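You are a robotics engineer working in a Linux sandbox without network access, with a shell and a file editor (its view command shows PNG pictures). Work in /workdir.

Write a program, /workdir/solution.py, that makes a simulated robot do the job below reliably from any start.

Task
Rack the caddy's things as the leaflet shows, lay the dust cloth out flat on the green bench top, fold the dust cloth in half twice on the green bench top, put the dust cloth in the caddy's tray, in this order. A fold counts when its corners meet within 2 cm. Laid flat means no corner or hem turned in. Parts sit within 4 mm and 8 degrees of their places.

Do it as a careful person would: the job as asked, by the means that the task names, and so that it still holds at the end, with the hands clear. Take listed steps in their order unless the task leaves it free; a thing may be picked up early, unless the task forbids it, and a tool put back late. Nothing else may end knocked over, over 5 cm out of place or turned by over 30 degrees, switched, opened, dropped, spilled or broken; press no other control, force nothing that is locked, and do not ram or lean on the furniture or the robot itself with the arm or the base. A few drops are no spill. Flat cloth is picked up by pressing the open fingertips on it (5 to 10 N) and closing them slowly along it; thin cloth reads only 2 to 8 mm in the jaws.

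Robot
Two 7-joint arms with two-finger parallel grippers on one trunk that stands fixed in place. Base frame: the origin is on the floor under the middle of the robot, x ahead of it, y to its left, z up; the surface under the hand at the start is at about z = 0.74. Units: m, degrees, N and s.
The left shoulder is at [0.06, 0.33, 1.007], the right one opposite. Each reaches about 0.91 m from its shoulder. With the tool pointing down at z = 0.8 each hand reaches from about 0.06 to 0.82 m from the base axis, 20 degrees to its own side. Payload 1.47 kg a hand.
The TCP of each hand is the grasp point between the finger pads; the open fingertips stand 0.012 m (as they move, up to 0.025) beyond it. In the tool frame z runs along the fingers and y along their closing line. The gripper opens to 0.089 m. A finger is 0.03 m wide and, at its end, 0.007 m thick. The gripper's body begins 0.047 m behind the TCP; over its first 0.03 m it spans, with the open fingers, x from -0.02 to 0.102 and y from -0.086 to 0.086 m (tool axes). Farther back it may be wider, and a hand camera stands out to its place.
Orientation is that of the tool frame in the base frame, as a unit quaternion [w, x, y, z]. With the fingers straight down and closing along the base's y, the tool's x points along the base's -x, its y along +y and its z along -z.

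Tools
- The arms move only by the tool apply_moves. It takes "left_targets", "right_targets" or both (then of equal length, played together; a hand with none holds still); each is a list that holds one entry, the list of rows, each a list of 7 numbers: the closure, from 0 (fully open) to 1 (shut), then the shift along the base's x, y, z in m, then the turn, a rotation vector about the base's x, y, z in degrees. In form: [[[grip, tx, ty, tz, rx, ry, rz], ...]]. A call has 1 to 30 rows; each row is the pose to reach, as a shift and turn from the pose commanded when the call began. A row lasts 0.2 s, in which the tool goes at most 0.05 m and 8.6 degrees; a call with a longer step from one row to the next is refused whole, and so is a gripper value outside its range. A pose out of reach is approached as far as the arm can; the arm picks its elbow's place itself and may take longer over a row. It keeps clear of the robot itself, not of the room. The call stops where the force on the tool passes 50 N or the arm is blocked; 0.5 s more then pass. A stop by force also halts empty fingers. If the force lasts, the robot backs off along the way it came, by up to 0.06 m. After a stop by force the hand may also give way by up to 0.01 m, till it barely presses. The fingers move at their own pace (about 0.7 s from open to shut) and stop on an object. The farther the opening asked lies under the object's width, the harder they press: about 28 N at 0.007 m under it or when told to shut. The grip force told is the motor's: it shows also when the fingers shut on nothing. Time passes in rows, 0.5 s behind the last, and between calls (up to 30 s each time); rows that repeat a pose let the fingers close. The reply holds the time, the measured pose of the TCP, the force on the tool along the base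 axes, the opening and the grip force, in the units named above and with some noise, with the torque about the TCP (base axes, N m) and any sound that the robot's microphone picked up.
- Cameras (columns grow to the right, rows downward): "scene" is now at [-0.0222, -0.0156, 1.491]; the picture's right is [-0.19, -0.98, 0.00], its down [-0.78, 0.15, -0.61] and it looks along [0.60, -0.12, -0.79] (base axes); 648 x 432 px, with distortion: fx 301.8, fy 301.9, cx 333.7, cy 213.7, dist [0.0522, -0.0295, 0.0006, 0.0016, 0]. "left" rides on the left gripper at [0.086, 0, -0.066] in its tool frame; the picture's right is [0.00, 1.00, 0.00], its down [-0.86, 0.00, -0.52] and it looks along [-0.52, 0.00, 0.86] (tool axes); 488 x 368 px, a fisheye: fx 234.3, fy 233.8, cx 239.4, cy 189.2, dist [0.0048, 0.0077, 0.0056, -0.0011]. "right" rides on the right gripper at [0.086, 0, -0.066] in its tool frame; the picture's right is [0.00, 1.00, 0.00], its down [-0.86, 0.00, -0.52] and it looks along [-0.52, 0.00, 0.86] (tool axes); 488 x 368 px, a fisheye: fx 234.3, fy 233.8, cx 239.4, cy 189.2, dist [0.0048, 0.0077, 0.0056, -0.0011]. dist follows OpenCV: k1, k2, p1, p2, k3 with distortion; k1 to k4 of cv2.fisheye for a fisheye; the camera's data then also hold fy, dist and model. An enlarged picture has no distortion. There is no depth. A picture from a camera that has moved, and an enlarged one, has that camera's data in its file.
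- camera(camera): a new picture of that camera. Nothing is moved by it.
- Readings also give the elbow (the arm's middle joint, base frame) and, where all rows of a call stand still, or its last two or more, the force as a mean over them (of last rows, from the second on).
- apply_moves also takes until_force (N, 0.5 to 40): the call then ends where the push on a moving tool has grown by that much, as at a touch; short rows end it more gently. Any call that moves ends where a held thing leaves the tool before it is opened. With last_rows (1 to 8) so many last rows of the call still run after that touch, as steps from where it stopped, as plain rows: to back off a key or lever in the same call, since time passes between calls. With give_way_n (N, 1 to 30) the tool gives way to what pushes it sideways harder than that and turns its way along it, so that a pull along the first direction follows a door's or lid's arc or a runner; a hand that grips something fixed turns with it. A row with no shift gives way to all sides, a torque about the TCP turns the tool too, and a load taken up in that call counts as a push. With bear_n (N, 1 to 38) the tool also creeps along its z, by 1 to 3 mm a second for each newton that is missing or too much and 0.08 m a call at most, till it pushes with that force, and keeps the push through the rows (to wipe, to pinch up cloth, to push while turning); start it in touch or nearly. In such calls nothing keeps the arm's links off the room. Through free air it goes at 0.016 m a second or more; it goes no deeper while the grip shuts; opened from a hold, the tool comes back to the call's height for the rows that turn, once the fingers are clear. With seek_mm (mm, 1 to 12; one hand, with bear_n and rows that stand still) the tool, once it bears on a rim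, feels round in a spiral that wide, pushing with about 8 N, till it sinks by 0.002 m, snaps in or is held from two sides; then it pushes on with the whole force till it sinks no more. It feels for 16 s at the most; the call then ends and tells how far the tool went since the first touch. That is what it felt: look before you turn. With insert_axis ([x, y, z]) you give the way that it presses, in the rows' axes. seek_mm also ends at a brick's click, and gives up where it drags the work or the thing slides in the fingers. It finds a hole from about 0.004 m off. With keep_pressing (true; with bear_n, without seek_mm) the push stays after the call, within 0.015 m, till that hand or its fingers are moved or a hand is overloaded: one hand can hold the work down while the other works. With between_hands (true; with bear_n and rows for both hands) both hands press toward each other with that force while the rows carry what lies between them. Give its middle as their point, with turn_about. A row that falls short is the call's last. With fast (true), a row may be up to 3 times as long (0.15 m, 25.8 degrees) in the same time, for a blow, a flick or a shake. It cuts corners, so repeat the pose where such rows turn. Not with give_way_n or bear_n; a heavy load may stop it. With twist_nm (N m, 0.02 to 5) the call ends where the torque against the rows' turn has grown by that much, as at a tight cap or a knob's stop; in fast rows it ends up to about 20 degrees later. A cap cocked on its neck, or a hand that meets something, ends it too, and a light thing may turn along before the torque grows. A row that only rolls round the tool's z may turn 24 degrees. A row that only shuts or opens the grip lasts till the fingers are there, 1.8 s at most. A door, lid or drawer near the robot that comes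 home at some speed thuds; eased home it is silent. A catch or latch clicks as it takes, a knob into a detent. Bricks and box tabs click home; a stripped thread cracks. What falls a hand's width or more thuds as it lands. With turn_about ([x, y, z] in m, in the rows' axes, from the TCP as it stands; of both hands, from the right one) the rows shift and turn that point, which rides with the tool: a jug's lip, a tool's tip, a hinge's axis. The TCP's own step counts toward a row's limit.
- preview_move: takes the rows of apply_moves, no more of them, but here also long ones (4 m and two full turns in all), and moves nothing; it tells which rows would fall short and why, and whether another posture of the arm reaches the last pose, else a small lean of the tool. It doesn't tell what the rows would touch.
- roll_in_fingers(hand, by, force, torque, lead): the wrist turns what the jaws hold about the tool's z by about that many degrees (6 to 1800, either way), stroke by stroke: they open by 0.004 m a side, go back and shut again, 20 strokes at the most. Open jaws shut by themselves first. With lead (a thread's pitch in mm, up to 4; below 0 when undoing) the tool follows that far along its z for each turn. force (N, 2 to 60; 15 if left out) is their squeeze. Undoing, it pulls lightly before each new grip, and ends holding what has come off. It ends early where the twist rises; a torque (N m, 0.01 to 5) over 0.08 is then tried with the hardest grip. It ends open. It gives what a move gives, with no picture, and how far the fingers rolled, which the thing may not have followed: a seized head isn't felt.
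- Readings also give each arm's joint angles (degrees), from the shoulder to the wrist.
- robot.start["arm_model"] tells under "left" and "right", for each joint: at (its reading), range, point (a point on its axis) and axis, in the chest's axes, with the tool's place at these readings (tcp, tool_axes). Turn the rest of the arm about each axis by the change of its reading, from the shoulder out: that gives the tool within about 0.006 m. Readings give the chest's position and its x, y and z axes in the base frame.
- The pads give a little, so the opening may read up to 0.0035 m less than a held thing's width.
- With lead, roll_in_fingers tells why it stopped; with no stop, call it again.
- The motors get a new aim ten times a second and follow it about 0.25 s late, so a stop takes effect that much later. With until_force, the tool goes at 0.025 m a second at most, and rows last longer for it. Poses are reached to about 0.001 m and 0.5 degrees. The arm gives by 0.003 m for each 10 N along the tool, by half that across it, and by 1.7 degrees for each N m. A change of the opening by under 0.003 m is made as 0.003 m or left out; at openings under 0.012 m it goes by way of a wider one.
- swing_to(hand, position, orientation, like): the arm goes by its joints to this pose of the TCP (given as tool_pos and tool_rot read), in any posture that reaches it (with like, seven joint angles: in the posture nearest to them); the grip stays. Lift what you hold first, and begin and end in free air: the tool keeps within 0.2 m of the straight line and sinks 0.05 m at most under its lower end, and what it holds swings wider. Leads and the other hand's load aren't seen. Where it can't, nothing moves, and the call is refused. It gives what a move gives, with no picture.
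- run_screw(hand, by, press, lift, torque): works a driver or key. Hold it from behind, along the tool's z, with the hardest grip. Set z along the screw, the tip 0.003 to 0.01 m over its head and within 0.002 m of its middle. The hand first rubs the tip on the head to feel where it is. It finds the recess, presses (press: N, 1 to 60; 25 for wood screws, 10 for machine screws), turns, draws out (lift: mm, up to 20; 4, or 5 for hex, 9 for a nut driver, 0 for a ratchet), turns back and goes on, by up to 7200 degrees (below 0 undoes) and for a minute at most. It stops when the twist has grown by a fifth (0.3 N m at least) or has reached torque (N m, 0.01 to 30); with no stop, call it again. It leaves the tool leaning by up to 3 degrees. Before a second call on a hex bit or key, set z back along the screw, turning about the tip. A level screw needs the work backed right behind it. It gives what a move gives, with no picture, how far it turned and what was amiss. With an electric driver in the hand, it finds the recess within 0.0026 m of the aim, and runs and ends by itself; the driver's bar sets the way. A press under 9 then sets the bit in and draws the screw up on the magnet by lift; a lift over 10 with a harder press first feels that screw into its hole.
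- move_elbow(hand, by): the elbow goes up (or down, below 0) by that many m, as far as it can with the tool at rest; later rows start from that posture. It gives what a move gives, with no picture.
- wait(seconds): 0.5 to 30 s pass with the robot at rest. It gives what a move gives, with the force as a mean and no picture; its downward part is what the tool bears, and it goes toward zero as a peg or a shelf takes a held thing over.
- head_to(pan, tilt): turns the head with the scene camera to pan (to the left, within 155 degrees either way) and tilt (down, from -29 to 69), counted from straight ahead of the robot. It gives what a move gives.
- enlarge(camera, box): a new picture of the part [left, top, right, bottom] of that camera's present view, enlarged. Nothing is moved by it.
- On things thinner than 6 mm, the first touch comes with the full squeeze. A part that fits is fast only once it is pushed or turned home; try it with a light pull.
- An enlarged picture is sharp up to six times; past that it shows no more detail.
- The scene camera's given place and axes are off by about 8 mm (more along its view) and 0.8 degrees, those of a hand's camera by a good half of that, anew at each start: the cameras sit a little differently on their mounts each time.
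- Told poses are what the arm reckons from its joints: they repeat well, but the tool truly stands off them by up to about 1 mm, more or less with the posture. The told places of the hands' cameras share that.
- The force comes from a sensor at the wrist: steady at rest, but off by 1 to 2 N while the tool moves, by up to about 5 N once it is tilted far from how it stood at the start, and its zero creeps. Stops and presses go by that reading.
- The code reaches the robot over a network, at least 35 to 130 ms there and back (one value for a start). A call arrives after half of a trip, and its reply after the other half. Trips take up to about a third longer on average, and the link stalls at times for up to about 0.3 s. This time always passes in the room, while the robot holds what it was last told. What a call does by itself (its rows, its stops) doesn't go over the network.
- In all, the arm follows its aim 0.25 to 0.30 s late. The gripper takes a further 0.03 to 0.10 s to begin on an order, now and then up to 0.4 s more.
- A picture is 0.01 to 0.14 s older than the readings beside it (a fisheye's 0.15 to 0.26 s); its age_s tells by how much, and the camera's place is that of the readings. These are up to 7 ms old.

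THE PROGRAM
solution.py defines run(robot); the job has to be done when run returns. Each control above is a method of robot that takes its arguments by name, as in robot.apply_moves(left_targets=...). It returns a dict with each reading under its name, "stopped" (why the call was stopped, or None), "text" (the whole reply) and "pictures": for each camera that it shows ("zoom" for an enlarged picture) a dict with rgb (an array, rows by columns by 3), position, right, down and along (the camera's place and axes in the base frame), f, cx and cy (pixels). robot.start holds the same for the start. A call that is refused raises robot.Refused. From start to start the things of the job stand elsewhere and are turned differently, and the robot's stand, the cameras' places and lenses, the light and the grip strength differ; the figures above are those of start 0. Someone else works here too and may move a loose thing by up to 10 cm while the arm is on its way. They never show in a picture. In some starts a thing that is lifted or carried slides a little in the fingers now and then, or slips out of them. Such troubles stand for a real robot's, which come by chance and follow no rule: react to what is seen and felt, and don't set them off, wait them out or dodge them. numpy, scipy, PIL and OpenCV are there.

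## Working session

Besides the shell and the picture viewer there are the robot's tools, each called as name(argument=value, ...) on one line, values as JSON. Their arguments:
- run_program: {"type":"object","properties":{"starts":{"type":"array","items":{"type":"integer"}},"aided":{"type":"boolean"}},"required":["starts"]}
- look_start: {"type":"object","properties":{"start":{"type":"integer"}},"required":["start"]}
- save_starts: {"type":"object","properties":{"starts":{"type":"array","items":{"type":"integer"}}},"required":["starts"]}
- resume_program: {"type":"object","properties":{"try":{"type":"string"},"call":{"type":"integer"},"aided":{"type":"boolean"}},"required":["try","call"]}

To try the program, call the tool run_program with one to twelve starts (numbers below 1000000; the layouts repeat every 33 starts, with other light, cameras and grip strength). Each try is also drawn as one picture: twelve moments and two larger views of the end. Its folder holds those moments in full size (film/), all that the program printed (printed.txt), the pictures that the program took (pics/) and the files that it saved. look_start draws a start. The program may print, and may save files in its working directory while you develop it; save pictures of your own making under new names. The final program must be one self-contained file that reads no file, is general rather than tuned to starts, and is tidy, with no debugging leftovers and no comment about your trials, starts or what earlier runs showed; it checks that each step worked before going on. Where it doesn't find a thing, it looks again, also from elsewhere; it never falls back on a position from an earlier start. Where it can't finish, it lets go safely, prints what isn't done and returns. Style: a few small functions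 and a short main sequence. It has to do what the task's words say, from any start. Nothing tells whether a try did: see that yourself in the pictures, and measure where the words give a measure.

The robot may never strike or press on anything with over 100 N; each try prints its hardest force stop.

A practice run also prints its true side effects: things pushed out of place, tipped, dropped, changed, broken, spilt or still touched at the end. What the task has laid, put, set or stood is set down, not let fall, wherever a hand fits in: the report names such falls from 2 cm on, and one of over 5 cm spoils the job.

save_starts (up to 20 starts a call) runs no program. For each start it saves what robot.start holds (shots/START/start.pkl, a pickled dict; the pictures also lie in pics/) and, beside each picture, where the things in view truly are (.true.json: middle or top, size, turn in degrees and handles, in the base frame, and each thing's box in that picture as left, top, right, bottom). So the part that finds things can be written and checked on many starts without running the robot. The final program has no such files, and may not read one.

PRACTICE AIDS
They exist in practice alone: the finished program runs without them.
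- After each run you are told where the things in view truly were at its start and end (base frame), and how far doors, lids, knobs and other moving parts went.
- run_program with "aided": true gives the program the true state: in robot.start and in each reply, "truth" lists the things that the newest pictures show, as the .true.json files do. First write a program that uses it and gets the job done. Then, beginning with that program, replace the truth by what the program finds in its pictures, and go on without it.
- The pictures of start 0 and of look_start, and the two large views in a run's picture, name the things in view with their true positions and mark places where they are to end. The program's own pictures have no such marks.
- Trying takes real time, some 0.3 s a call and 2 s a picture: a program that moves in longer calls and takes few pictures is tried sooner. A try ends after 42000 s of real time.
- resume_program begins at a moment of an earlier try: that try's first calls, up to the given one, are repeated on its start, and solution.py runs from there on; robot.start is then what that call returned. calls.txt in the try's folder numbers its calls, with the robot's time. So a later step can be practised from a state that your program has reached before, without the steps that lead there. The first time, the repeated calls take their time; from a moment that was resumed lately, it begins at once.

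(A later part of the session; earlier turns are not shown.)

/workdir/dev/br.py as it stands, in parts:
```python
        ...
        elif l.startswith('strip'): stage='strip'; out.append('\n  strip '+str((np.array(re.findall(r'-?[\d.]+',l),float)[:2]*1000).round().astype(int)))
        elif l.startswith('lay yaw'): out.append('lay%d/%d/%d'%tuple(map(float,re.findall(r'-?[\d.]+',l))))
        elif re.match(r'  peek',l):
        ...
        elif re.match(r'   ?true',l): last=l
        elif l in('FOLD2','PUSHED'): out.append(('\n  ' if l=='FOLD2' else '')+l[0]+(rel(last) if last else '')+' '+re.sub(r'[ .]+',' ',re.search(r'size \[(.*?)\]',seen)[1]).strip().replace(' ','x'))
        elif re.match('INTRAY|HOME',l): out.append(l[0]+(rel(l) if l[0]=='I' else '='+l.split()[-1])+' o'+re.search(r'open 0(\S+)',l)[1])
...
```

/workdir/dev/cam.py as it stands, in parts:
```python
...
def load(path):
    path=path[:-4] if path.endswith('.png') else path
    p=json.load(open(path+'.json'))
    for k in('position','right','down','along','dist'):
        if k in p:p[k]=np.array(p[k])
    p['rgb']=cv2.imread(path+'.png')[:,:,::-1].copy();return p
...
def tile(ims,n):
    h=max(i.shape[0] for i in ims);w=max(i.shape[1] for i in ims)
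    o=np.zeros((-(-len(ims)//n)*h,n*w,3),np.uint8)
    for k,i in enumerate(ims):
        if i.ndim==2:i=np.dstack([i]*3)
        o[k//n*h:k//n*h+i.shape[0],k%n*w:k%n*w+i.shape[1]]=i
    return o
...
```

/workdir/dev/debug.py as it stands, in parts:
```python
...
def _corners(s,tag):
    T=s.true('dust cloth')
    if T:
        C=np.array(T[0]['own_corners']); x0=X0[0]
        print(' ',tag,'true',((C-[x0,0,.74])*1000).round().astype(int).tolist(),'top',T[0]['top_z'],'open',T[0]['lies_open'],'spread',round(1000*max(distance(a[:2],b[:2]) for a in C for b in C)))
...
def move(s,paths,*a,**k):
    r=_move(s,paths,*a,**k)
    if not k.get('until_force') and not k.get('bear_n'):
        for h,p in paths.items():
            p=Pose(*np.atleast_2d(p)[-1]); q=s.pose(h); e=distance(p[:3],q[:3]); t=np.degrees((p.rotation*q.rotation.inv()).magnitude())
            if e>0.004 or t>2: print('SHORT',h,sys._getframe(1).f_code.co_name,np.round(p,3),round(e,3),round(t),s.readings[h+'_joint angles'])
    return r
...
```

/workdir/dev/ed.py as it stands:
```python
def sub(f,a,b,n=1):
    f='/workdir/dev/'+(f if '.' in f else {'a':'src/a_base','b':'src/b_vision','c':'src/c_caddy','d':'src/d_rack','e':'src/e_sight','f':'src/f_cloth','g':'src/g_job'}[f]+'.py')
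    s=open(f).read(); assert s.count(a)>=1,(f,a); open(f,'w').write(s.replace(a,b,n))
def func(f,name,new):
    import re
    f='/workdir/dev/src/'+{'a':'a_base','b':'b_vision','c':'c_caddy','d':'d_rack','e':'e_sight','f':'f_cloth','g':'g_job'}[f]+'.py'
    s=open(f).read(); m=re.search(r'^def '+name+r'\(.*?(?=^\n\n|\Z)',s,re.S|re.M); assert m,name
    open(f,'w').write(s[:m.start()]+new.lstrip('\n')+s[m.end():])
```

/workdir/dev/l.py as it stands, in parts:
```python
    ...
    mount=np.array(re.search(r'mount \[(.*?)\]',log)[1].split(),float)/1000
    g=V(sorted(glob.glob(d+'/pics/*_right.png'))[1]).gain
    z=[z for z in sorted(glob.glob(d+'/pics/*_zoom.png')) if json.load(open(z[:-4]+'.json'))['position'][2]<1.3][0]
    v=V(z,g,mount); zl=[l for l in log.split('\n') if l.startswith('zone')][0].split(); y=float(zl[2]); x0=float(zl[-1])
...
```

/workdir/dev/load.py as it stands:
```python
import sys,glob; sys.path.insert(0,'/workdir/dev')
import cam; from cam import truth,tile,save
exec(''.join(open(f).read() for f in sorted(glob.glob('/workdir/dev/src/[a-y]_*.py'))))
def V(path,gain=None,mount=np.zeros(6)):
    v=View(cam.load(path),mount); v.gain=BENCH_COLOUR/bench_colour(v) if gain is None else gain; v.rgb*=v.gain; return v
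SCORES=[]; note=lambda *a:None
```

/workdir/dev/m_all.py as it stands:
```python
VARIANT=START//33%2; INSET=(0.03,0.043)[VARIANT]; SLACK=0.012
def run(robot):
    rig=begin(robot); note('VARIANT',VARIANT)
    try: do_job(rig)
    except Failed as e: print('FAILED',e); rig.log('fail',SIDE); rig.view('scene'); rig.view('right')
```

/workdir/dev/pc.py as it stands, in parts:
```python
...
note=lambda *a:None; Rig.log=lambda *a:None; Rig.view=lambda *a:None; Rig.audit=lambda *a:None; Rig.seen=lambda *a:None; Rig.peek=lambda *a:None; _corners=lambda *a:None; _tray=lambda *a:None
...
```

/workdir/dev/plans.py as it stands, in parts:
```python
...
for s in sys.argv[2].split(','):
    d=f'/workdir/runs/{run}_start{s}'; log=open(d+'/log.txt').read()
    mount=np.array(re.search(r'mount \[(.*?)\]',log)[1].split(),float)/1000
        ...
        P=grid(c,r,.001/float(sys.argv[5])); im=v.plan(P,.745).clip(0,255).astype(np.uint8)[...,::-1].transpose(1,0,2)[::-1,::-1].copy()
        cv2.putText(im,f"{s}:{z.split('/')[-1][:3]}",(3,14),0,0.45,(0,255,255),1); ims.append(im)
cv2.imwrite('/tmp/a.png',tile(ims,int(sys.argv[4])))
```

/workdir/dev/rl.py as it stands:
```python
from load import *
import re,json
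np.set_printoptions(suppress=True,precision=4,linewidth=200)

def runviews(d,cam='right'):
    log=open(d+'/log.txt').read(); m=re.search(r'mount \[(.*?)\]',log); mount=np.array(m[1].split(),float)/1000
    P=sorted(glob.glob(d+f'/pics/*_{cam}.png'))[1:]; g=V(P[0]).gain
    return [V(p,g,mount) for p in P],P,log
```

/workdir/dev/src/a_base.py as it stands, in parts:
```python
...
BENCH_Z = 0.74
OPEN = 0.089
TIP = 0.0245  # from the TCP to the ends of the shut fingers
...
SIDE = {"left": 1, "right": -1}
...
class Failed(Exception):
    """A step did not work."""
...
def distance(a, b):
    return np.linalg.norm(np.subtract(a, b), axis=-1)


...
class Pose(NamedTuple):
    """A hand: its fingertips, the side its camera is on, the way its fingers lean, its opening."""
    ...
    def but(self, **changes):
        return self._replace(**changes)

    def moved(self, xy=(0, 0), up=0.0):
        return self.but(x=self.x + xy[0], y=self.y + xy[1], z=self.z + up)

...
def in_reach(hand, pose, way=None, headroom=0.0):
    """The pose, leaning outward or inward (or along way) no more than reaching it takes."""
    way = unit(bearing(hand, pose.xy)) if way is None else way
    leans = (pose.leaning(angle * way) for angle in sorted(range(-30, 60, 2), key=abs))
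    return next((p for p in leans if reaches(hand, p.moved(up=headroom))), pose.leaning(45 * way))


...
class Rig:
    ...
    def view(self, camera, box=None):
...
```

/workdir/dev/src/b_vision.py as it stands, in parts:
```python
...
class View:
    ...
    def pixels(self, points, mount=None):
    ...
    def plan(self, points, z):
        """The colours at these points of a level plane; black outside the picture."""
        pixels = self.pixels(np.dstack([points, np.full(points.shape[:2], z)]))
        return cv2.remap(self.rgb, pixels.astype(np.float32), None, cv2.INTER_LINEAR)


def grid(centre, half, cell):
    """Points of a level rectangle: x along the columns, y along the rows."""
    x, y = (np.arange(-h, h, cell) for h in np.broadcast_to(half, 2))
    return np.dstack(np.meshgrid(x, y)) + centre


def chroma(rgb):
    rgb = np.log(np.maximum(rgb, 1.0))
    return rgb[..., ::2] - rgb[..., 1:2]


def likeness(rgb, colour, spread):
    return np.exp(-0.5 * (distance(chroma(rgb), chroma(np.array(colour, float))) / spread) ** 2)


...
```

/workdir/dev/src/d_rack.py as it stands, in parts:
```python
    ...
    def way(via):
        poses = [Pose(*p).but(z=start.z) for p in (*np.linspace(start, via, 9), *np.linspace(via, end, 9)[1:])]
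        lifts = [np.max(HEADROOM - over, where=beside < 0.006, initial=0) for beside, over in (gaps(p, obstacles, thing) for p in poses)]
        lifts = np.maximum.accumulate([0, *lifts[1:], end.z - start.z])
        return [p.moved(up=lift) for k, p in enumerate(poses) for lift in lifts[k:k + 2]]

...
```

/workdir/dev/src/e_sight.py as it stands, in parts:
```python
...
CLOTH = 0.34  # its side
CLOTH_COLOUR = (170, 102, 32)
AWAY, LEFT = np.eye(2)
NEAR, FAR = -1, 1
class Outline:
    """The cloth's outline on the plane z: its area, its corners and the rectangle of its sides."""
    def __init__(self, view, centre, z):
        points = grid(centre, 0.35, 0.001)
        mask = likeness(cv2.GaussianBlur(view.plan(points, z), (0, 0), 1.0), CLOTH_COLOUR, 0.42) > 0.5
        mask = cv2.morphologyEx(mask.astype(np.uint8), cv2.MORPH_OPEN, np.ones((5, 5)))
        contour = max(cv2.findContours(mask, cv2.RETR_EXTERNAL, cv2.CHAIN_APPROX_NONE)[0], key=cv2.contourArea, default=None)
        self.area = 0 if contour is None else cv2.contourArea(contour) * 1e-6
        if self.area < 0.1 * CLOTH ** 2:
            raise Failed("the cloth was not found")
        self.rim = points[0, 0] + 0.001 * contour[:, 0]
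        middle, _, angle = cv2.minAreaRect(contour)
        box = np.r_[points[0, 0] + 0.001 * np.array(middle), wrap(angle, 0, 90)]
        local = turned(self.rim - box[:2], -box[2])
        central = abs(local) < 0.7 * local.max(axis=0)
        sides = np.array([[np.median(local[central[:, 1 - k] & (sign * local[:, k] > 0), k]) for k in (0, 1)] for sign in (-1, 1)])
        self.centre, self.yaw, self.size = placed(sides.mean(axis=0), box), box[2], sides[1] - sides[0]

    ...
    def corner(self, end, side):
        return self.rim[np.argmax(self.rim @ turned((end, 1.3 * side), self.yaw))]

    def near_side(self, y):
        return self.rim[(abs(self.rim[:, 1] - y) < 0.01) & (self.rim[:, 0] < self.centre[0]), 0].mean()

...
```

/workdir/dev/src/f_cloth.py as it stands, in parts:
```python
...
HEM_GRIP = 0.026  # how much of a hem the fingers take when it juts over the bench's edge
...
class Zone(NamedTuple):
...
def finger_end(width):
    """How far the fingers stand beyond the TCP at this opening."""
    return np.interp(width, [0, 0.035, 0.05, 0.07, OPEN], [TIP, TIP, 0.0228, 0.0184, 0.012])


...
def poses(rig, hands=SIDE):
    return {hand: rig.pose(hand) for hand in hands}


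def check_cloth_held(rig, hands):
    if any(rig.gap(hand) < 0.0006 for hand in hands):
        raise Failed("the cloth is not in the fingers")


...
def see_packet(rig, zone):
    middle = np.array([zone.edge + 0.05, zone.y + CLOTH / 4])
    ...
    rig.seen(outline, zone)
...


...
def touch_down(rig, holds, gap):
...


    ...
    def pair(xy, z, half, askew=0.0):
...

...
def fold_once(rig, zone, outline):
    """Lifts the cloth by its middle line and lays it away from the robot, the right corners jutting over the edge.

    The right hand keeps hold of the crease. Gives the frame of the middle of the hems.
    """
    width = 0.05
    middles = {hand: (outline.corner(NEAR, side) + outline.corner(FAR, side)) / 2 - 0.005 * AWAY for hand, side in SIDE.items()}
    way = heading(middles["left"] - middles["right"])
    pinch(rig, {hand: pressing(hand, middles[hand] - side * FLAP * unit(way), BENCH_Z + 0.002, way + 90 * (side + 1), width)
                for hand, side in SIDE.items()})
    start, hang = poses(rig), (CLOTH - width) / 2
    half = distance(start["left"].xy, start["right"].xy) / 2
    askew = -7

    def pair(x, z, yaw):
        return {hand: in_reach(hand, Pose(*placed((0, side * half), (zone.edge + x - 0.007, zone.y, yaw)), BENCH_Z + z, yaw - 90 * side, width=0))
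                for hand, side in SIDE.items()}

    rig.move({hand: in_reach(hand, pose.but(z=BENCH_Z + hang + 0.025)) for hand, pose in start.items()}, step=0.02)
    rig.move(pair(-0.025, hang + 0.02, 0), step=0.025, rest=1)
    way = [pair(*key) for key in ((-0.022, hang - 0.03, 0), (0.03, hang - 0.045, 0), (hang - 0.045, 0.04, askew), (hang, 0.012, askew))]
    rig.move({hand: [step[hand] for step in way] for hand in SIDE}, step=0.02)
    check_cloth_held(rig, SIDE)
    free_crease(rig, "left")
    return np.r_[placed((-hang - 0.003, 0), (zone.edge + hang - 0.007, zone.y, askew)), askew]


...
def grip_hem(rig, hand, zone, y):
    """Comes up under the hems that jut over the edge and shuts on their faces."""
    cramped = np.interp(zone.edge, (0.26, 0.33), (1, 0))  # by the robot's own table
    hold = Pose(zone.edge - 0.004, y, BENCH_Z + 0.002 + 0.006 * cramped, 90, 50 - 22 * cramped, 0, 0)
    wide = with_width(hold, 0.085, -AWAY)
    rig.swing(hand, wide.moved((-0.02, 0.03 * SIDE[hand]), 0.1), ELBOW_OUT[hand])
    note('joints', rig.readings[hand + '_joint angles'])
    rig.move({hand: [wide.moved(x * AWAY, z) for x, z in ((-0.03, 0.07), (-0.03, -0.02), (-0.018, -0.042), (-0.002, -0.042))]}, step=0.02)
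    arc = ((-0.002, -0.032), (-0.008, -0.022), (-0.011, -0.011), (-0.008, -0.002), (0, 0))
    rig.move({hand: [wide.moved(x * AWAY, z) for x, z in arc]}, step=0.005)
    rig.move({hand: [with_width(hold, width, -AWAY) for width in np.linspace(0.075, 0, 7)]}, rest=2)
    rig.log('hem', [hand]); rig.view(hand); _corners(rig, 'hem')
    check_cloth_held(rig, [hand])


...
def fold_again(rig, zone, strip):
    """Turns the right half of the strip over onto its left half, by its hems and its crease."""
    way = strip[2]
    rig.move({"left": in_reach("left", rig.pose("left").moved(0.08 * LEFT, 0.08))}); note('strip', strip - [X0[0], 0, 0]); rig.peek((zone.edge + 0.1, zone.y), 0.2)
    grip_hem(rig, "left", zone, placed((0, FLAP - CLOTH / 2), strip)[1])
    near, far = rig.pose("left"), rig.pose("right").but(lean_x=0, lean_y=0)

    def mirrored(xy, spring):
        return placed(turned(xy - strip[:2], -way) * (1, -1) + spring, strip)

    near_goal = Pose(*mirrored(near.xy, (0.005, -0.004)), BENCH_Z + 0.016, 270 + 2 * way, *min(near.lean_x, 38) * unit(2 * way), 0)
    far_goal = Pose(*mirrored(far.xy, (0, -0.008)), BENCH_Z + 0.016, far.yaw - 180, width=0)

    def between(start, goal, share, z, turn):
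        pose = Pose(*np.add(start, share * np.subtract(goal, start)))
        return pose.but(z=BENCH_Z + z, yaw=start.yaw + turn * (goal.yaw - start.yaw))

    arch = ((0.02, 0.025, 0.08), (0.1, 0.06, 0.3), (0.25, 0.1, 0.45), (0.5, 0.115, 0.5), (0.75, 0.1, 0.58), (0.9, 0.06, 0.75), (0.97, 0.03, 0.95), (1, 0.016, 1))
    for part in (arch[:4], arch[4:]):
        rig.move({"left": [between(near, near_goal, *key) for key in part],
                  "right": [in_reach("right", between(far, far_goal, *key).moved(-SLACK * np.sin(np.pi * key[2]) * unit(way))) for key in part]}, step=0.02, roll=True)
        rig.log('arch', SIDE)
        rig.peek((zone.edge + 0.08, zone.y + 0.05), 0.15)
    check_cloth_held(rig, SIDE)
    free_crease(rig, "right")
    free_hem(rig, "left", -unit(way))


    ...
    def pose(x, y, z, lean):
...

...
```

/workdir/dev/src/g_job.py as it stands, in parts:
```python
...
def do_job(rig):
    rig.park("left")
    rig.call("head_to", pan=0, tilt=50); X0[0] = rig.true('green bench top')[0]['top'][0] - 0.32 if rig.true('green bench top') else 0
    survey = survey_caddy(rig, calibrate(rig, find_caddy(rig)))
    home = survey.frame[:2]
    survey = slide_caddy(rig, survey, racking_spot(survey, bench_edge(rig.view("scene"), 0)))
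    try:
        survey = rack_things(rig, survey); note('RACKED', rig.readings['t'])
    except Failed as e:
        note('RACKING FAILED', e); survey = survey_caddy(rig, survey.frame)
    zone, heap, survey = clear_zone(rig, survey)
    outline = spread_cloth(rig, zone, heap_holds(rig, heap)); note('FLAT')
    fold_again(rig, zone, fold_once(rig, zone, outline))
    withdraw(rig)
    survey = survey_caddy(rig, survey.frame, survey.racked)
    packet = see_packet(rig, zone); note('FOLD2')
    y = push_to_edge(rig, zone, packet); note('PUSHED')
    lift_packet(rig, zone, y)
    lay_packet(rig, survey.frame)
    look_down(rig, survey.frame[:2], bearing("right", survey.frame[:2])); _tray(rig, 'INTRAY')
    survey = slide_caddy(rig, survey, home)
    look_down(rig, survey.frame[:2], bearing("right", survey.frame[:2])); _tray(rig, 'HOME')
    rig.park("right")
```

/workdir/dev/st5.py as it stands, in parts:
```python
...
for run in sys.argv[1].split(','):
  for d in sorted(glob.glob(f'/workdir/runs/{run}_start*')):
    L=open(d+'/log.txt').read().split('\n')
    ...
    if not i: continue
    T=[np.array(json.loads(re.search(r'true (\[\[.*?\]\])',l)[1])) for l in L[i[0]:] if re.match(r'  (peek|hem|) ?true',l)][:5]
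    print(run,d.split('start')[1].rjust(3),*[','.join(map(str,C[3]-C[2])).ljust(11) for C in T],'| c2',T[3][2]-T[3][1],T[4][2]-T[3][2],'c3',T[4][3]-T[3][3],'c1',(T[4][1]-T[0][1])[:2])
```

View /tmp/a.png

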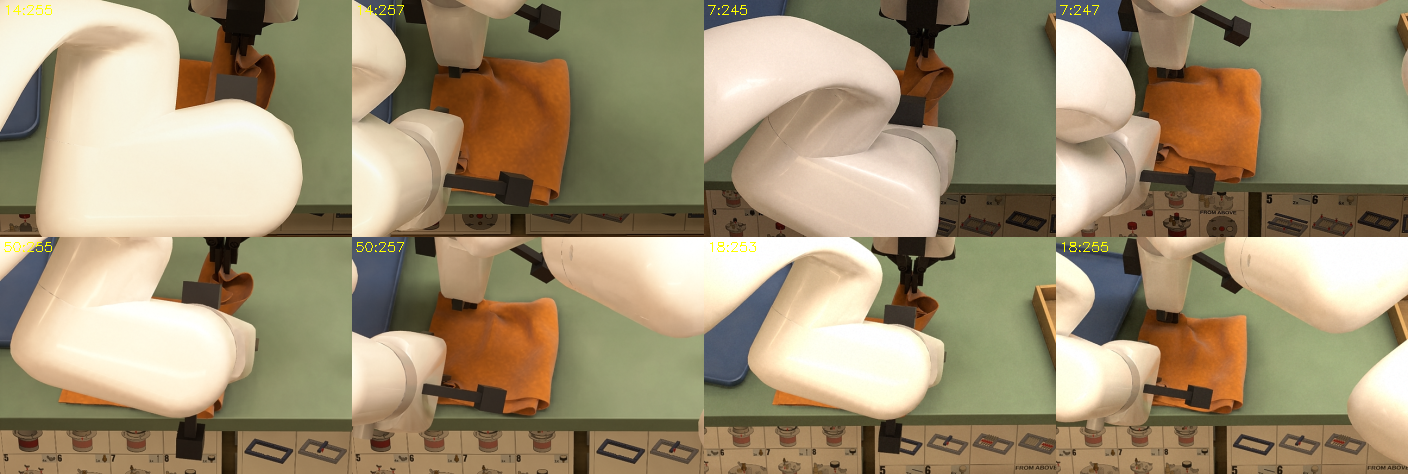

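```bash
cd /workdir; cat > dev/cz.py <<'E'
"""cz.py RUN starts idx ncols: corner crops of look_down pictures, true corners marked"""
from rl import *
import sys
from cam import tile
ims=[]; run=sys.argv[1]
for s in sys.argv[2].split(','):
    d=f'/workdir/runs/{run}_start{s}'; log=open(d+'/log.txt').read()
    mount=np.array(re.search(r'mount \[(.*?)\]',log)[1].split(),float)/1000
    x0=float([l for l in log.split('\n') if l.startswith('zone')][0].split()[-1])
    C=np.array(json.loads(re.search(r'true (\[\[.*?\]\])',log.split('FOLD2')[0].split('\n')[-2])[1]))/1000+[x0,0,.74]
    g=V(sorted(glob.glob(d+'/pics/*_right.png'))[1]).gain
    Z=[(z,json.load(open(z[:-4]+'.json'))) for z in sorted(glob.glob(d+'/pics/*_zoom.png'))]
    k=[i for i,(z,j) in enumerate(Z) if j['position'][2]>1.3][2]
    z,j=Z[k+1]; v=V(z,g,mount)
    P=grid(C[:,:2].mean(0)+[.01,-.01],.05,.0003); im=v.plan(P,.746).clip(0,255).astype(np.uint8)[...,::-1].transpose(1,0,2)[::-1,::-1].copy()
    for n,c in enumerate(C):
        p=(P[-1,-1]-c[:2])[::-1]/.0003; cv2.putText(im,str(n),(int(p[0])-3,int(p[1])+3),0,0.3,(255,0,0),1)
    cv2.putText(im,f"{s}:{z.split('/')[-1][:3]}",(3,14),0,0.45,(0,255,255),1); ims.append(im)
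cv2.imwrite('/tmp/a.png',tile(ims,int(sys.argv[3])))
E
dev/py cz.py 024 14,18,20,29,5,7,38,44,47,50,59,63 4
```

```text
(no output)
```

View /tmp/a.png

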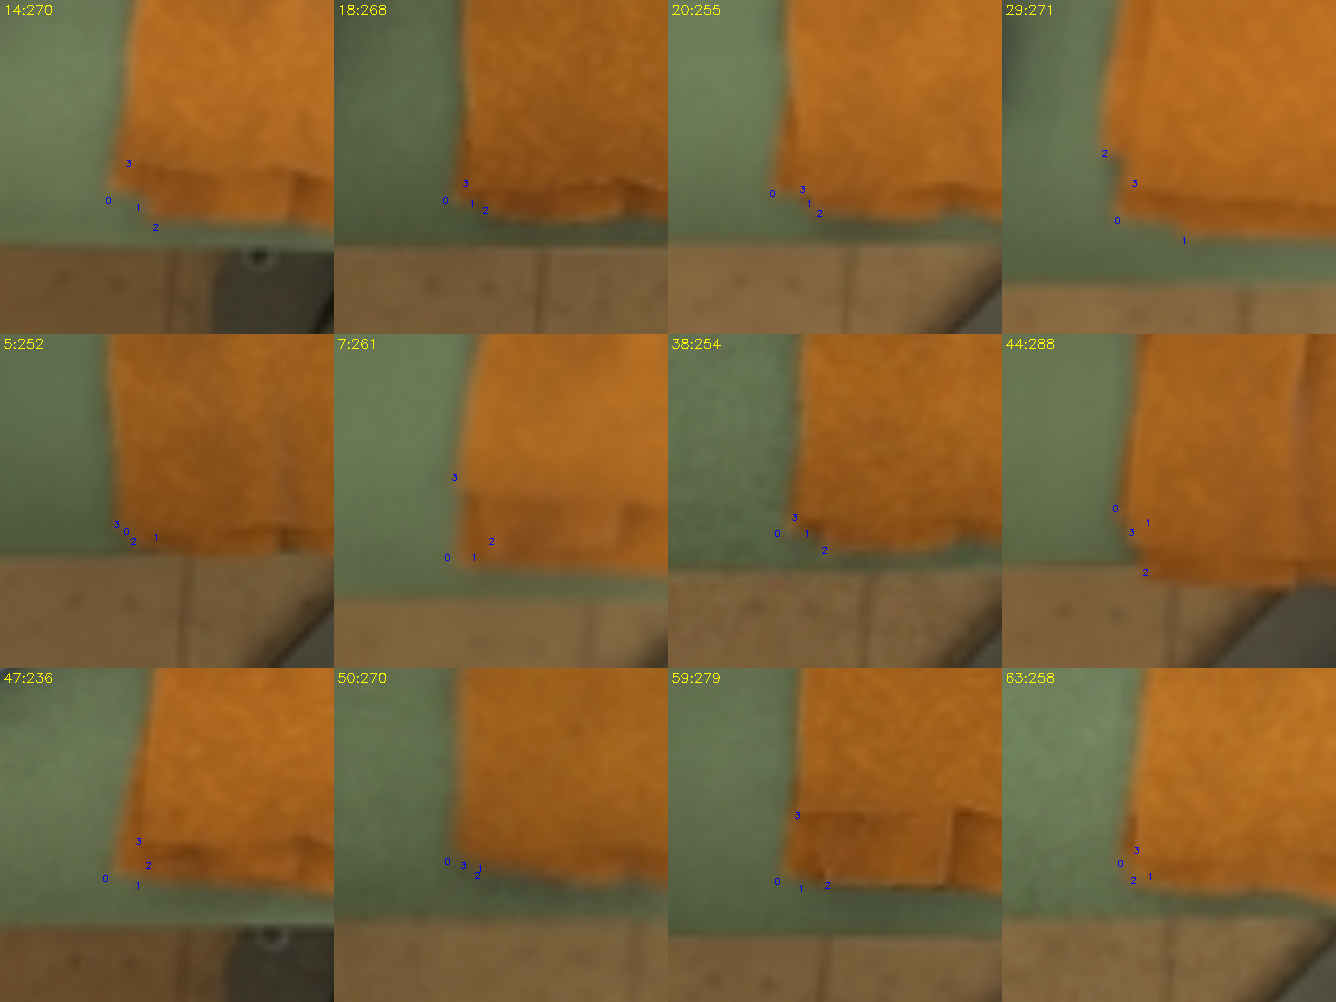

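```bash
cd /workdir; cat > dev/st6.py <<'E'
"""st6.py RUN: pushes: far side, near side, true x of the corners"""
import sys,glob,re,json,numpy as np
for run in sys.argv[1].split(','):
  for d in sorted(glob.glob(f'/workdir/runs/{run}_start*')):
    L=open(d+'/log.txt').read().split('\n')
    if 'FOLD2' not in L: continue
    i=L.index('FOLD2')-2; o=[d.split('start')[1].rjust(3)]
    z=[l for l in L if l.startswith('zone')][0].split(); o.append('e%+.0f'%((float(z[1])-float(z[-1]))*1000))
    for k in range(i,len(L)):
        l=L[k]
        if l=='PUSHED': break
        if l.startswith('seen'):
            c,s=[np.array(x.split(),float) for x in re.findall(r'\[(.*?)\]',l)]
            C=np.array(json.loads(re.search(r'true (\[\[.*?\]\])',L[k+1])[1]))
            o+=['|','far%d yaw%d'%(c[0]+s[0]/2,float(re.search(r'yaw (\S+)',l)[1])),','.join(str(int(x-max(0,2-z))) for x,_,z in C)]
        if l.startswith('jut'): o.append('j%d'%(float(l.split()[1])*1000))
    print(*o)
E
dev/py st6.py 023,024; dev/py plans.py 024 44,5,47,7 -4,-3 4 1.2 0.13
```

```text
 11 e+2 | far168 yaw-12 15,13,9,16 | far157 yaw-10 7,4,1,7 j9 | far137 yaw-7 -17,-19,-23,-16 j30
 13 e+2 | far171 yaw-9 14,13,21,26 | far143 yaw-5 -15,-16,-8,-3 j18 | far131 yaw-2 -40,-39,-25,-19 j28
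 14 e+1 | far174 yaw-10 10,10,26,37 | far140 yaw-2 -37,-35,-15,-5 j23 | far133 yaw-2 -51,-49,-23,-12 j23 | far126 yaw-2 -61,-60,-35,-21 j24
 23 e-1 | far163 yaw-6 5,6,7,15 | far144 yaw-4 -15,-14,-13,-6 j18 | far127 yaw0 -47,-45,-38,-27 j31
 28 e-4 | far162 yaw-6 13,8,5,19 | far101 yaw0 -15,-20,-22,-8 j24
 38 e+1 | far169 yaw-6 11,9,5,11 | far152 yaw-4 -8,-9,-13,-8 j14 | far131 yaw0 -43,-42,-39,-34 j29
 44 e-5 | far156 yaw-8 -1,0,1,7 | far134 yaw-3 -32,-29,-25,-19 j25
 47 e+3 | far170 yaw-5 9,9,1,8 | far152 yaw1 -15,-14,-22,-15 j28
 50 e+4 | far174 yaw-5 13,12,12,17 | far138 yaw0 -35,-34,-30,-26 j28
 52 e+3 | far172 yaw-8 16,14,13,20 | far138 yaw-3 -26,-27,-25,-19 j27
 59 e+4 | far173 yaw-13 23,21,16,23 | far148 yaw-13 -2,-3,-8,-1 j16 | far133 yaw-11 -19,-20,-26,-17 j25
  7 e-7 | far160 yaw-5 0,1,12,28 | far129 yaw-8 -29,-24,-11,5 j17 | far132 yaw-7 -29,-24,-11,5 j16 | far130 yaw-8 -32,-28,-13,3 j18
 14 e+0 | far166 yaw-8 12,11,5,24 | far138 yaw-5 -3,-4,-11,9 j13 | far122 yaw-12 -19,-22,-27,-6 j31
 18 e+1 | far167 yaw-5 8,8,6,14 | far141 yaw-8 -11,-11,-14,-6 j20 | far134 yaw-10 -16,-17,-19,-11 j27
 20 e-1 | far162 yaw-4 10,8,5,12 | far138 yaw-7 -8,-10,-14,-7 j15 | far124 yaw-8 -22,-27,-26,-20 j30
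 29 e+2 | far174 yaw-7 15,10,36,27 | far136 yaw-7 -21,-26,1,-9 j25
 38 e+0 | far166 yaw-6 7,8,3,13 | far144 yaw-9 -10,-9,-14,-3 j15 | far130 yaw-7 -25,-23,-26,-15 j27
 44 e-3 | far162 yaw-1 9,6,-9,3 | far136 yaw-4 -7,-11,-25,-13 j28
 47 e+1 | far167 yaw-8 11,10,16,23 | far143 yaw-9 -6,-7,-2,6 j10 | far125 yaw-10 -29,-30,-20,-12 j27
  5 e-1 | far161 yaw-3 1,0,-1,4 | far147 yaw-4 -11,-12,-13,-6 j17 | far135 yaw-5 -28,-28,-25,-17 j-1 | far85 yaw-3 -70,-75,-101,-108 j10
 50 e+3 | far174 yaw-7 15,14,12,15 | far142 yaw-11 -9,-11,-13,-9 j20 | far132 yaw-11 -19,-22,-21,-18 j26
 59 e+2 | far173 yaw-2 13,12,13,34 | far148 yaw-7 1,0,-1,22 j7 | far122 yaw-10 -22,-26,-23,1 j28
 63 e+0 | far164 yaw-6 11,8,7,16 | far147 yaw-7 0,-3,-4,3 j12 | far130 yaw-10 -18,-21,-21,-14 j29
  7 e-4 | far158 yaw-4 4,5,10,29 | far129 yaw0 -41,-38,-26,-8 j26
```

View /tmp/a.png

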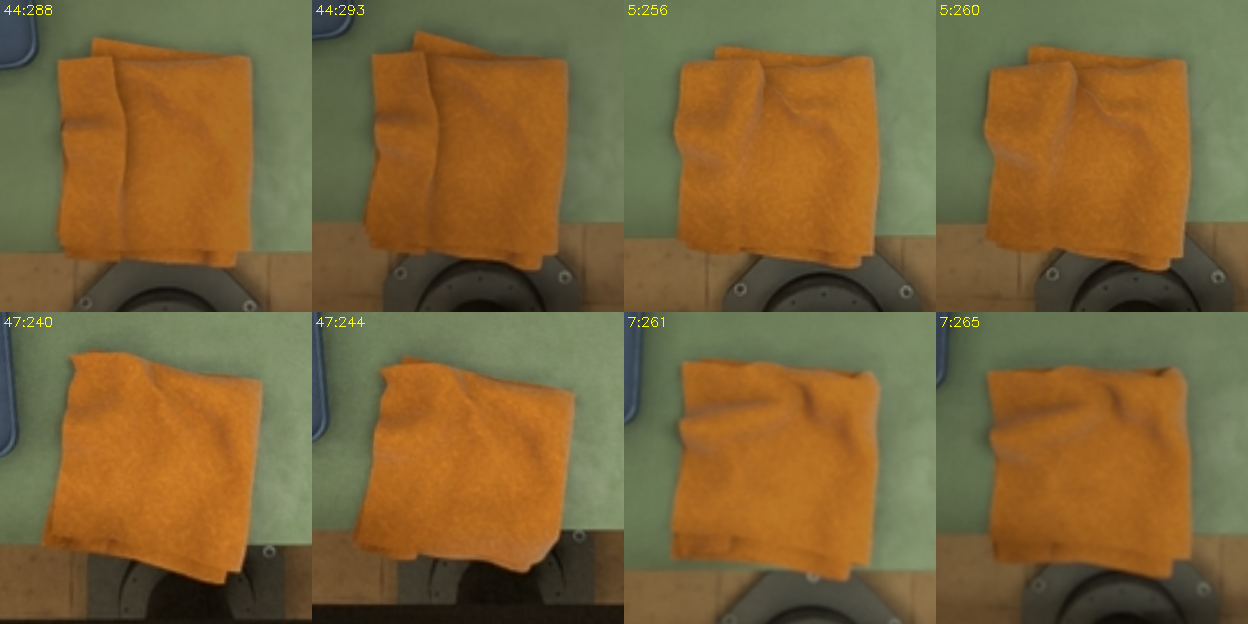

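```bash
cd /workdir; grep -n -A16 "^def push_to_edge" dev/f_cloth_023.py; cat dev/rl.py; cat > dev/l.py <<'E'
from rl import *
from cam import tile
ims=[]
for s,n in (('5','260'),('5','256'),('44','293'),('47','244')):
    d=f'/workdir/runs/024_start{s}'; log=open(d+'/log.txt').read()
    mount=np.array(re.search(r'mount \[(.*?)\]',log)[1].split(),float)/1000
    z=[l for l in log.split('\n') if l.startswith('zone')][0].split(); c=np.array([float(z[1])+.05,float(z[2])+.085])
    g=V(sorted(glob.glob(d+'/pics/*_right.png'))[1]).gain
    v=V(d+f'/pics/{n}_zoom.png',g,mount); P=grid(c,.16,.001); im=v.plan(P,.745); o=Outline(v,c,.745)
    lk=likeness(cv2.GaussianBlur(im,(0,0),1),CLOTH_COLOUR,.42)
    print(s,o.corner(-1,1),o.centre,chroma(im[160,160]),chroma(im[280,60]),chroma(im[40,60]),chroma(np.array(CLOTH_COLOUR)))
    im=im.clip(0,255).astype(np.uint8)[...,::-1].copy()
    for p in ((o.rim-P[0,0])/.001).astype(int): im[min(max(p[1],0),319),min(max(p[0],0),319)]=(255,0,0)
    ims+=[im,np.dstack([(lk*255).astype(np.uint8)]*3)]
cv2.imwrite('/tmp/a.png',tile(ims,4))
E
dev/py l.py
```

```text
257:def push_to_edge(rig, zone, packet):
258-    """Pushes the folded cloth by its creases till its hems jut over the edge; gives its outline."""
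259-    end = zone.edge - HEM_GRIP + CLOTH / 2 + 0.004
260-    for _ in range(3):
261-        start = in_reach("right", Pose(packet.rim[:, 0].max() + 0.03, packet.centre[1] + 0.012, BENCH_Z + 0.003, 0, width=0), AWAY, 0.06)
262-        start = start.moved(up=0.015 * np.sin(np.radians(start.lean_x)) + finger_end(OPEN) - TIP).but(width=OPEN)
263-        rig.move({"right": [start.moved(up=0.06), start]})
264-        rig.move({"right": [start.but(x=end), start.but(x=end + 0.01), start.but(x=end + 0.01).moved(up=0.04)]}, step=0.008)
265-        packet = see_cloth(rig, zone, 0.746)
266-        jut = zone.edge - packet.point(-packet.size[0] / 2, 0.03)[0]; note('jut', jut)
267-        if jut > HEM_GRIP - 0.002:
268-            return packet
269-        end -= HEM_GRIP + 0.004 - jut
270-    raise Failed("the folded cloth would not slide to the edge")
271-
272-
273-def lift_packet(rig, zone, packet):
from load import *
import re,json
np.set_printoptions(suppress=True,precision=4,linewidth=200)

def runviews(d,cam='right'):
    log=open(d+'/log.txt').read(); m=re.search(r'mount \[(.*?)\]',log); mount=np.array(m[1].split(),float)/1000
    P=sorted(glob.glob(d+f'/pics/*_{cam}.png'))[1:]; g=V(P[0]).gain
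    return [V(p,g,mount) for p in P],P,log
5 [0.333  0.1483] [0.4022 0.0612] [ 0.482  -1.1729] [ 0.2749 -0.4945] [ 0.2315 -0.4471] [ 0.5108 -1.1592]
5 [0.345  0.1453] [0.4145 0.0611] [ 0.4765 -1.1316] [ 0.2682 -0.5074] [ 0.24   -0.4457] [ 0.5108 -1.1592]
44 [0.325 0.074] [ 0.3999 -0.007 ] [ 0.5088 -1.1448] [ 0.2867 -0.5114] [ 0.2592 -0.4469] [ 0.5108 -1.1592]
47 [0.234 0.141] [0.3007 0.0466] [ 0.5236 -1.1749] [ 0.3013 -0.5328] [ 0.3018 -0.5144] [ 0.5108 -1.1592]
```

View /tmp/a.png

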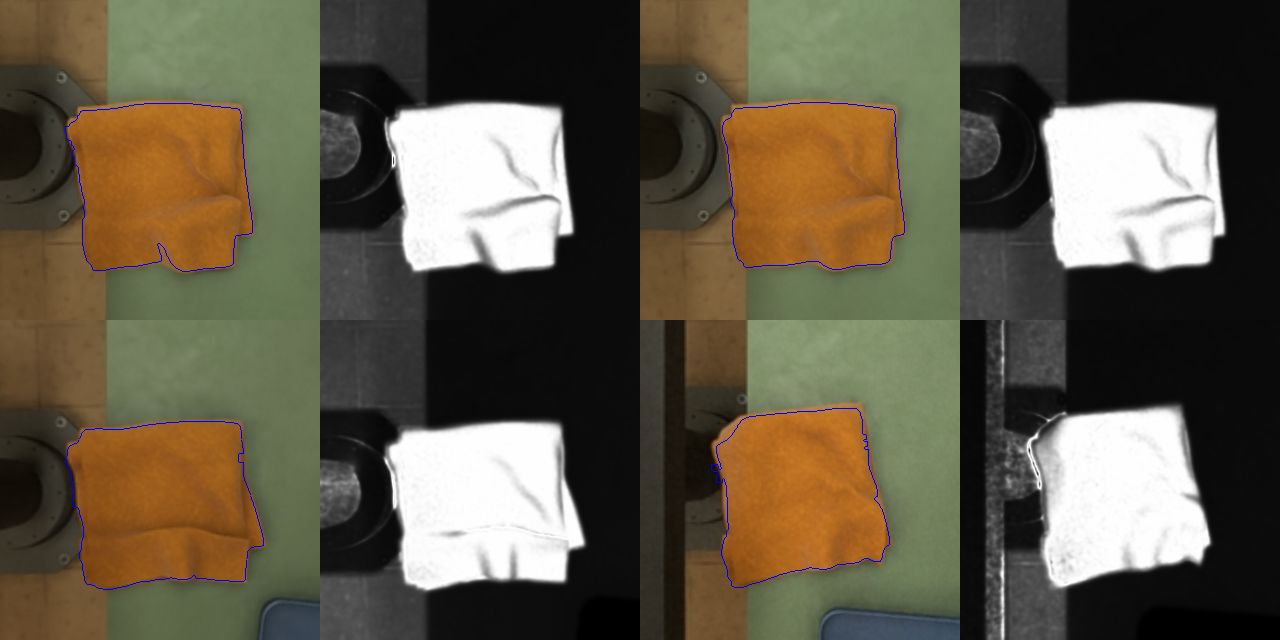

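```bash
cd /workdir; cat > dev/pf.py <<'E'
"""pf.py RUN[,RUN] ncols [starts]: plan views of the packet after fold 2"""
from rl import *
import sys
from cam import tile
ims=[]
for run in sys.argv[1].split(','):
  for d in sorted(glob.glob(f'/workdir/runs/{run}_start*')):
    s=d.split('start')[1]; log=open(d+'/log.txt').read()
    if 'FOLD2' not in log or len(sys.argv)>3 and s not in sys.argv[3].split(','): continue
    mount=np.array(re.search(r'mount \[(.*?)\]',log)[1].split(),float)/1000
    z=[l for l in log.split('\n') if l.startswith('zone')][0].split(); c=np.array([float(z[1])+.08,float(z[2])+.085])
    g=V(sorted(glob.glob(d+'/pics/*_right.png'))[1]).gain
    Z=[(z,json.load(open(z[:-4]+'.json'))) for z in sorted(glob.glob(d+'/pics/*_zoom.png'))]
    for z,j in Z:
        if j['position'][2]>1.3: continue
        v=V(z,g,mount)
        try: o=Outline(v,c,.745)
        except Exception: continue
        if o.area<.4*CLOTH**2 and distance(o.centre,c)<.05: break
    P=grid(c,.11,.001); im=v.plan(P,.746).clip(0,255).astype(np.uint8)[...,::-1].transpose(1,0,2)[::-1,::-1].copy()
    cv2.putText(im,f"{run}:{s}",(3,14),0,0.45,(0,255,255),1); ims.append(im)
cv2.imwrite('/tmp/a.png',tile(ims,int(sys.argv[2])))
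E
dev/py pf.py 023,024 6; diff <(grep -A28 "^def fold_again" dev/f_cloth_023.py) <(grep -A28 "^def fold_again" dev/src/f_cloth.py) | grep "^<"
```

```text
<     near_goal = Pose(*mirrored(near.xy, (0.006, -0.005)), BENCH_Z + 0.016, 270 + 2 * way, *min(near.lean_x, 38) * unit(2 * way), 0)
<     far_goal = Pose(*mirrored(far.xy, (0, -0.016)), BENCH_Z + 0.016, far.yaw - 180, width=0)
<     arch = ARCH
```

View /tmp/a.png

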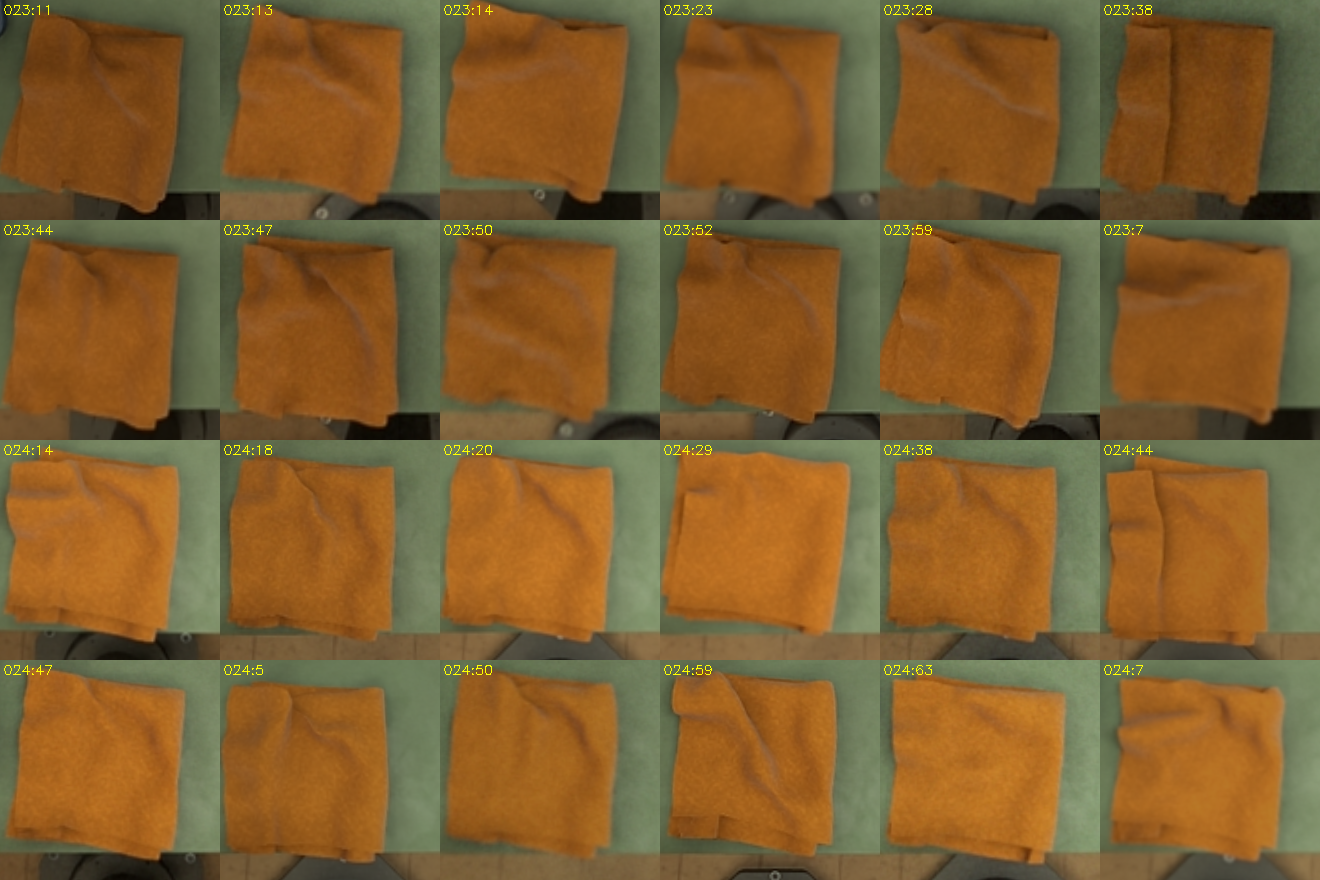

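```bash
cd /workdir/dev; cp src/f_cloth.py f_cloth_024.py; cat > l.py <<'E'
from ed import *
sub('e','''        return self.rim[(abs(self.rim[:, 1] - y) < 0.01) & (self.rim[:, 0] < self.centre[0]), 0].mean()''',
'''        return np.median([self.rim[abs(self.rim[:, 1] - y - step) < 0.002, 0].min() for step in (-0.01, 0, 0.01)])''')
sub('e','''        mask = cv2.morphologyEx(mask.astype(np.uint8), cv2.MORPH_OPEN, np.ones((5, 5)))
''','''        mask = cv2.morphologyEx(mask.astype(np.uint8), cv2.MORPH_OPEN, np.ones((5, 5)))
        mask = cv2.morphologyEx(mask, cv2.MORPH_CLOSE, np.ones((15, 15)))
''')
func('f','push_to_edge','''def push_to_edge(rig, zone, packet):
    """Pushes the folded cloth by its creases till its corners jut over the edge; gives the y of a hold on them."""
    end = zone.edge - HEM_GRIP + CLOTH / 2 + 0.004
    limit = end - 0.028
    for _ in range(3):
        start = in_reach("right", Pose(packet.rim[:, 0].max() + 0.03, packet.centre[1] + 0.014, BENCH_Z + 0.002, 0, width=0), AWAY, 0.06)
        start = start.moved(up=0.015 * np.sin(np.radians(start.lean_x)) + finger_end(OPEN) - TIP).but(width=OPEN)
        rig.move({"right": [start.moved(up=0.06), start]})
        rig.move({"right": [start.but(x=end), start.but(x=end + 0.01), start.but(x=end + 0.01).moved(up=0.04)]}, step=0.008)
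        packet = see_packet(rig, zone)
        y = packet.corner(NEAR, 1)[1] - INSET
        jut = zone.edge - packet.near_side(y); note('jut', jut)
        if jut > HEM_GRIP - 0.002 or end == limit:
            break
        end = max(end - (HEM_GRIP + 0.004 - jut), limit)
    if jut < 0.014:
        raise Failed("the folded cloth would not slide to the edge")
    return y
''')
sub('f','arc = ((-0.002, -0.032), (-0.008, -0.022), (-0.011, -0.011), (-0.008, -0.002), (0, 0))','arc = ((-0.002, -0.032), (-0.008, -0.022), (-0.009, -0.013), (-0.003, -0.007), (0, -0.002), (0, 0))')
sub('f','mirrored(near.xy, (0.005, -0.004))','mirrored(near.xy, (0.005, -0.001))')
sub('f','''    rig.move({hand: in_reach(hand, pose.but(z=BENCH_Z + hang + 0.025)) for hand, pose in start.items()}, step=0.02)
    rig.move(pair(-0.025, hang + 0.02, 0), step=0.025, rest=1)
''','''    rig.view("left"); rig.view("right"); _corners(rig, 'f1a')
    rig.move({hand: in_reach(hand, pose.but(z=BENCH_Z + hang + 0.025)) for hand, pose in start.items()}, step=0.02)
    rig.move(pair(-0.025, hang + 0.02, 0), step=0.025, rest=1)
    rig.view("right"); _corners(rig, 'f1b')
''')
sub('f','''    rig.move({hand: [step[hand] for step in way] for hand in SIDE}, step=0.02)
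    check_cloth_held(rig, SIDE)
    free_crease''','''    for part in way[:2], way[2:3], way[3:]:
        rig.move({hand: [step[hand] for step in part] for hand in SIDE}, step=0.02)
        rig.view("right"); _corners(rig, 'f1c')
    check_cloth_held(rig, SIDE)
    free_crease''')
sub('f','/ 2 - 0.005 * AWAY for hand','/ 2 - OFFSET * AWAY for hand')
sub('f','''def push_to_edge(''','''def even_up(rig, zone, packet):
    corner = packet.corner(NEAR, 1) + (0.015, -0.02)
    u, v = rig.view("right").pixels(np.r_[corner, 0.745])
    rig.view("right", [int(u - 52), int(v - 39), int(u + 52), int(v + 39)])
    rig.peek(corner, 0.05, 0.745)
    C = np.array(rig.true('dust cloth')[0]['own_corners'])[:, :2]
    shift = C[:3].mean(axis=0) - C[3]; shift[0] = min(shift[0], -0.007); note('drag', shift * 1000)
    hold = in_reach("right", Pose(*C[3] + (0.025, -0.028), BENCH_Z + 0.008, 90, 10, 0, 0), AWAY, 0.06)
    touch_down(rig, {"right": hold}, 0.015)
    rig.move(poses(rig, ["right"]), rest=2, bear_n=DRAG)
    rig.move({"right": rig.pose("right").moved(shift)}, step=0.004, bear_n=DRAG); rig.log('dragged')
    rig.move({"right": rig.pose("right").moved(up=0.04)}, step=0.015)
    return see_packet(rig, zone)


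def push_to_edge(''')
sub('g','''    y = push_to_edge''','''    packet = even_up(rig, zone, packet); note('EVEN')
    y = push_to_edge''')
sub('br.py',"l in('FOLD2','PUSHED')","l in('FOLD2','EVEN','PUSHED')")
sub('br.py',"        elif l.startswith('lay yaw')","        elif l.startswith('drag '): out.append('drag'+str(np.array(re.findall(r'-?[\\d.]+',l),float).round().astype(int)))\n        elif l.startswith('lay yaw')")
E
./py l.py; sed -i '1s/.*/VARIANT=START\/\/33%2; INSET=0.04; SLACK=0.012; OFFSET=(0.005,0.002)[VARIANT]; DRAG=(3,5)[VARIANT]/' m_all.py; ./build.sh dev/m_all.py; cat pc.py | head -30
```

```text
import types
note=lambda *a:None; Rig.log=lambda *a:None; Rig.view=lambda *a:None; Rig.audit=lambda *a:None; Rig.seen=lambda *a:None; Rig.peek=lambda *a:None; _corners=lambda *a:None; _tray=lambda *a:None
Rig.gap=lambda *a:0.003; Rig.holds=lambda *a:True
T=[t for t in F.r['truth'] if t['name']=="caddy's tray"][0]; fr=np.r_[T['top'][:2],T['yaw']]
CL=[t for t in F.r['truth'] if t['name']=="dust cloth"][0]; HC=np.array(CL['own_corners'])[:,:2]; x0=[t for t in F.r['truth'] if t['name']=="green bench top"][0]['top'][0]-.32
SV=types.SimpleNamespace(frame=fr,racked=[],loose={i:placed(p,fr) for i,p in enumerate([(.073,.073),(-.073,.073),(.073,-.073),(-.073,-.073)])})
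find_caddy=lambda r:(r.swing('right',overview(fr,bearing('right',fr[:2]))),fr)[1]; calibrate=lambda r,f:f; bench_edge=lambda *a:x0; rack_things=lambda r,s:s
def survey_caddy(r,*a): r.move({'right':overview(SV.frame,bearing('right',SV.frame[:2]))}); return SV
def slide_caddy(r,s,g): SV.frame=np.r_[g,fr[2]]; return SV
NO=[0]
def nearest_obstacle(v,z):
    NO[0]+=1; Z[0]=z; return np.array([x0+(.33 if NO[0]==1 else .4),z.y+.1])
N=[0]; Z=[0]
def init(s,v,c,z):
    k=N[0]; N[0]+=1; s.area=.1
    if k<2: s.centre=HC.mean(0); s.yaw=heading(HC[0]-HC[1]); s.size=np.array([.2,.2]); s.rim=HC; return
    cx,cy,a,b,t=[(.1,0,.32,.34,0),(.176,0,.34,.34,0),(.085,.095,.17,.17,-6),(.052,.095,.17,.17,0)][k-2]
    s.centre=np.array([x0+cx,Z[0].y+cy]); s.yaw=t; s.size=np.array([a,b]); s.rim=s.centre+turned(s.size/2*np.array([(1,1),(1,-1),(-1,-1),(-1,1)]),t)
Outline.__init__=init; Outline.near_side=lambda s,y:x0-.03
_mv=Rig.move
def mv(s,p,*a,**k):
    b=F.bad; F.bad=min(F.bad,0); r=_mv(s,p,*a,**k)
    if F.bad: print('   in',sys._getframe(1).f_code.co_name,sys._getframe(2).f_code.co_name,F.bad)
    F.bad+=b; return r or 'until_force' in k
Rig.move=mv
_pr=pressing
def pressing(*a):
    p=_pr(*a)
    if abs(p.yaw-a[3])>1 or np.hypot(p.lean_x,p.lean_y)>40: print('PRESS',START,a[0],round(p.yaw-a[3]),round(np.hypot(p.lean_x,p.lean_y)))
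    return p
```

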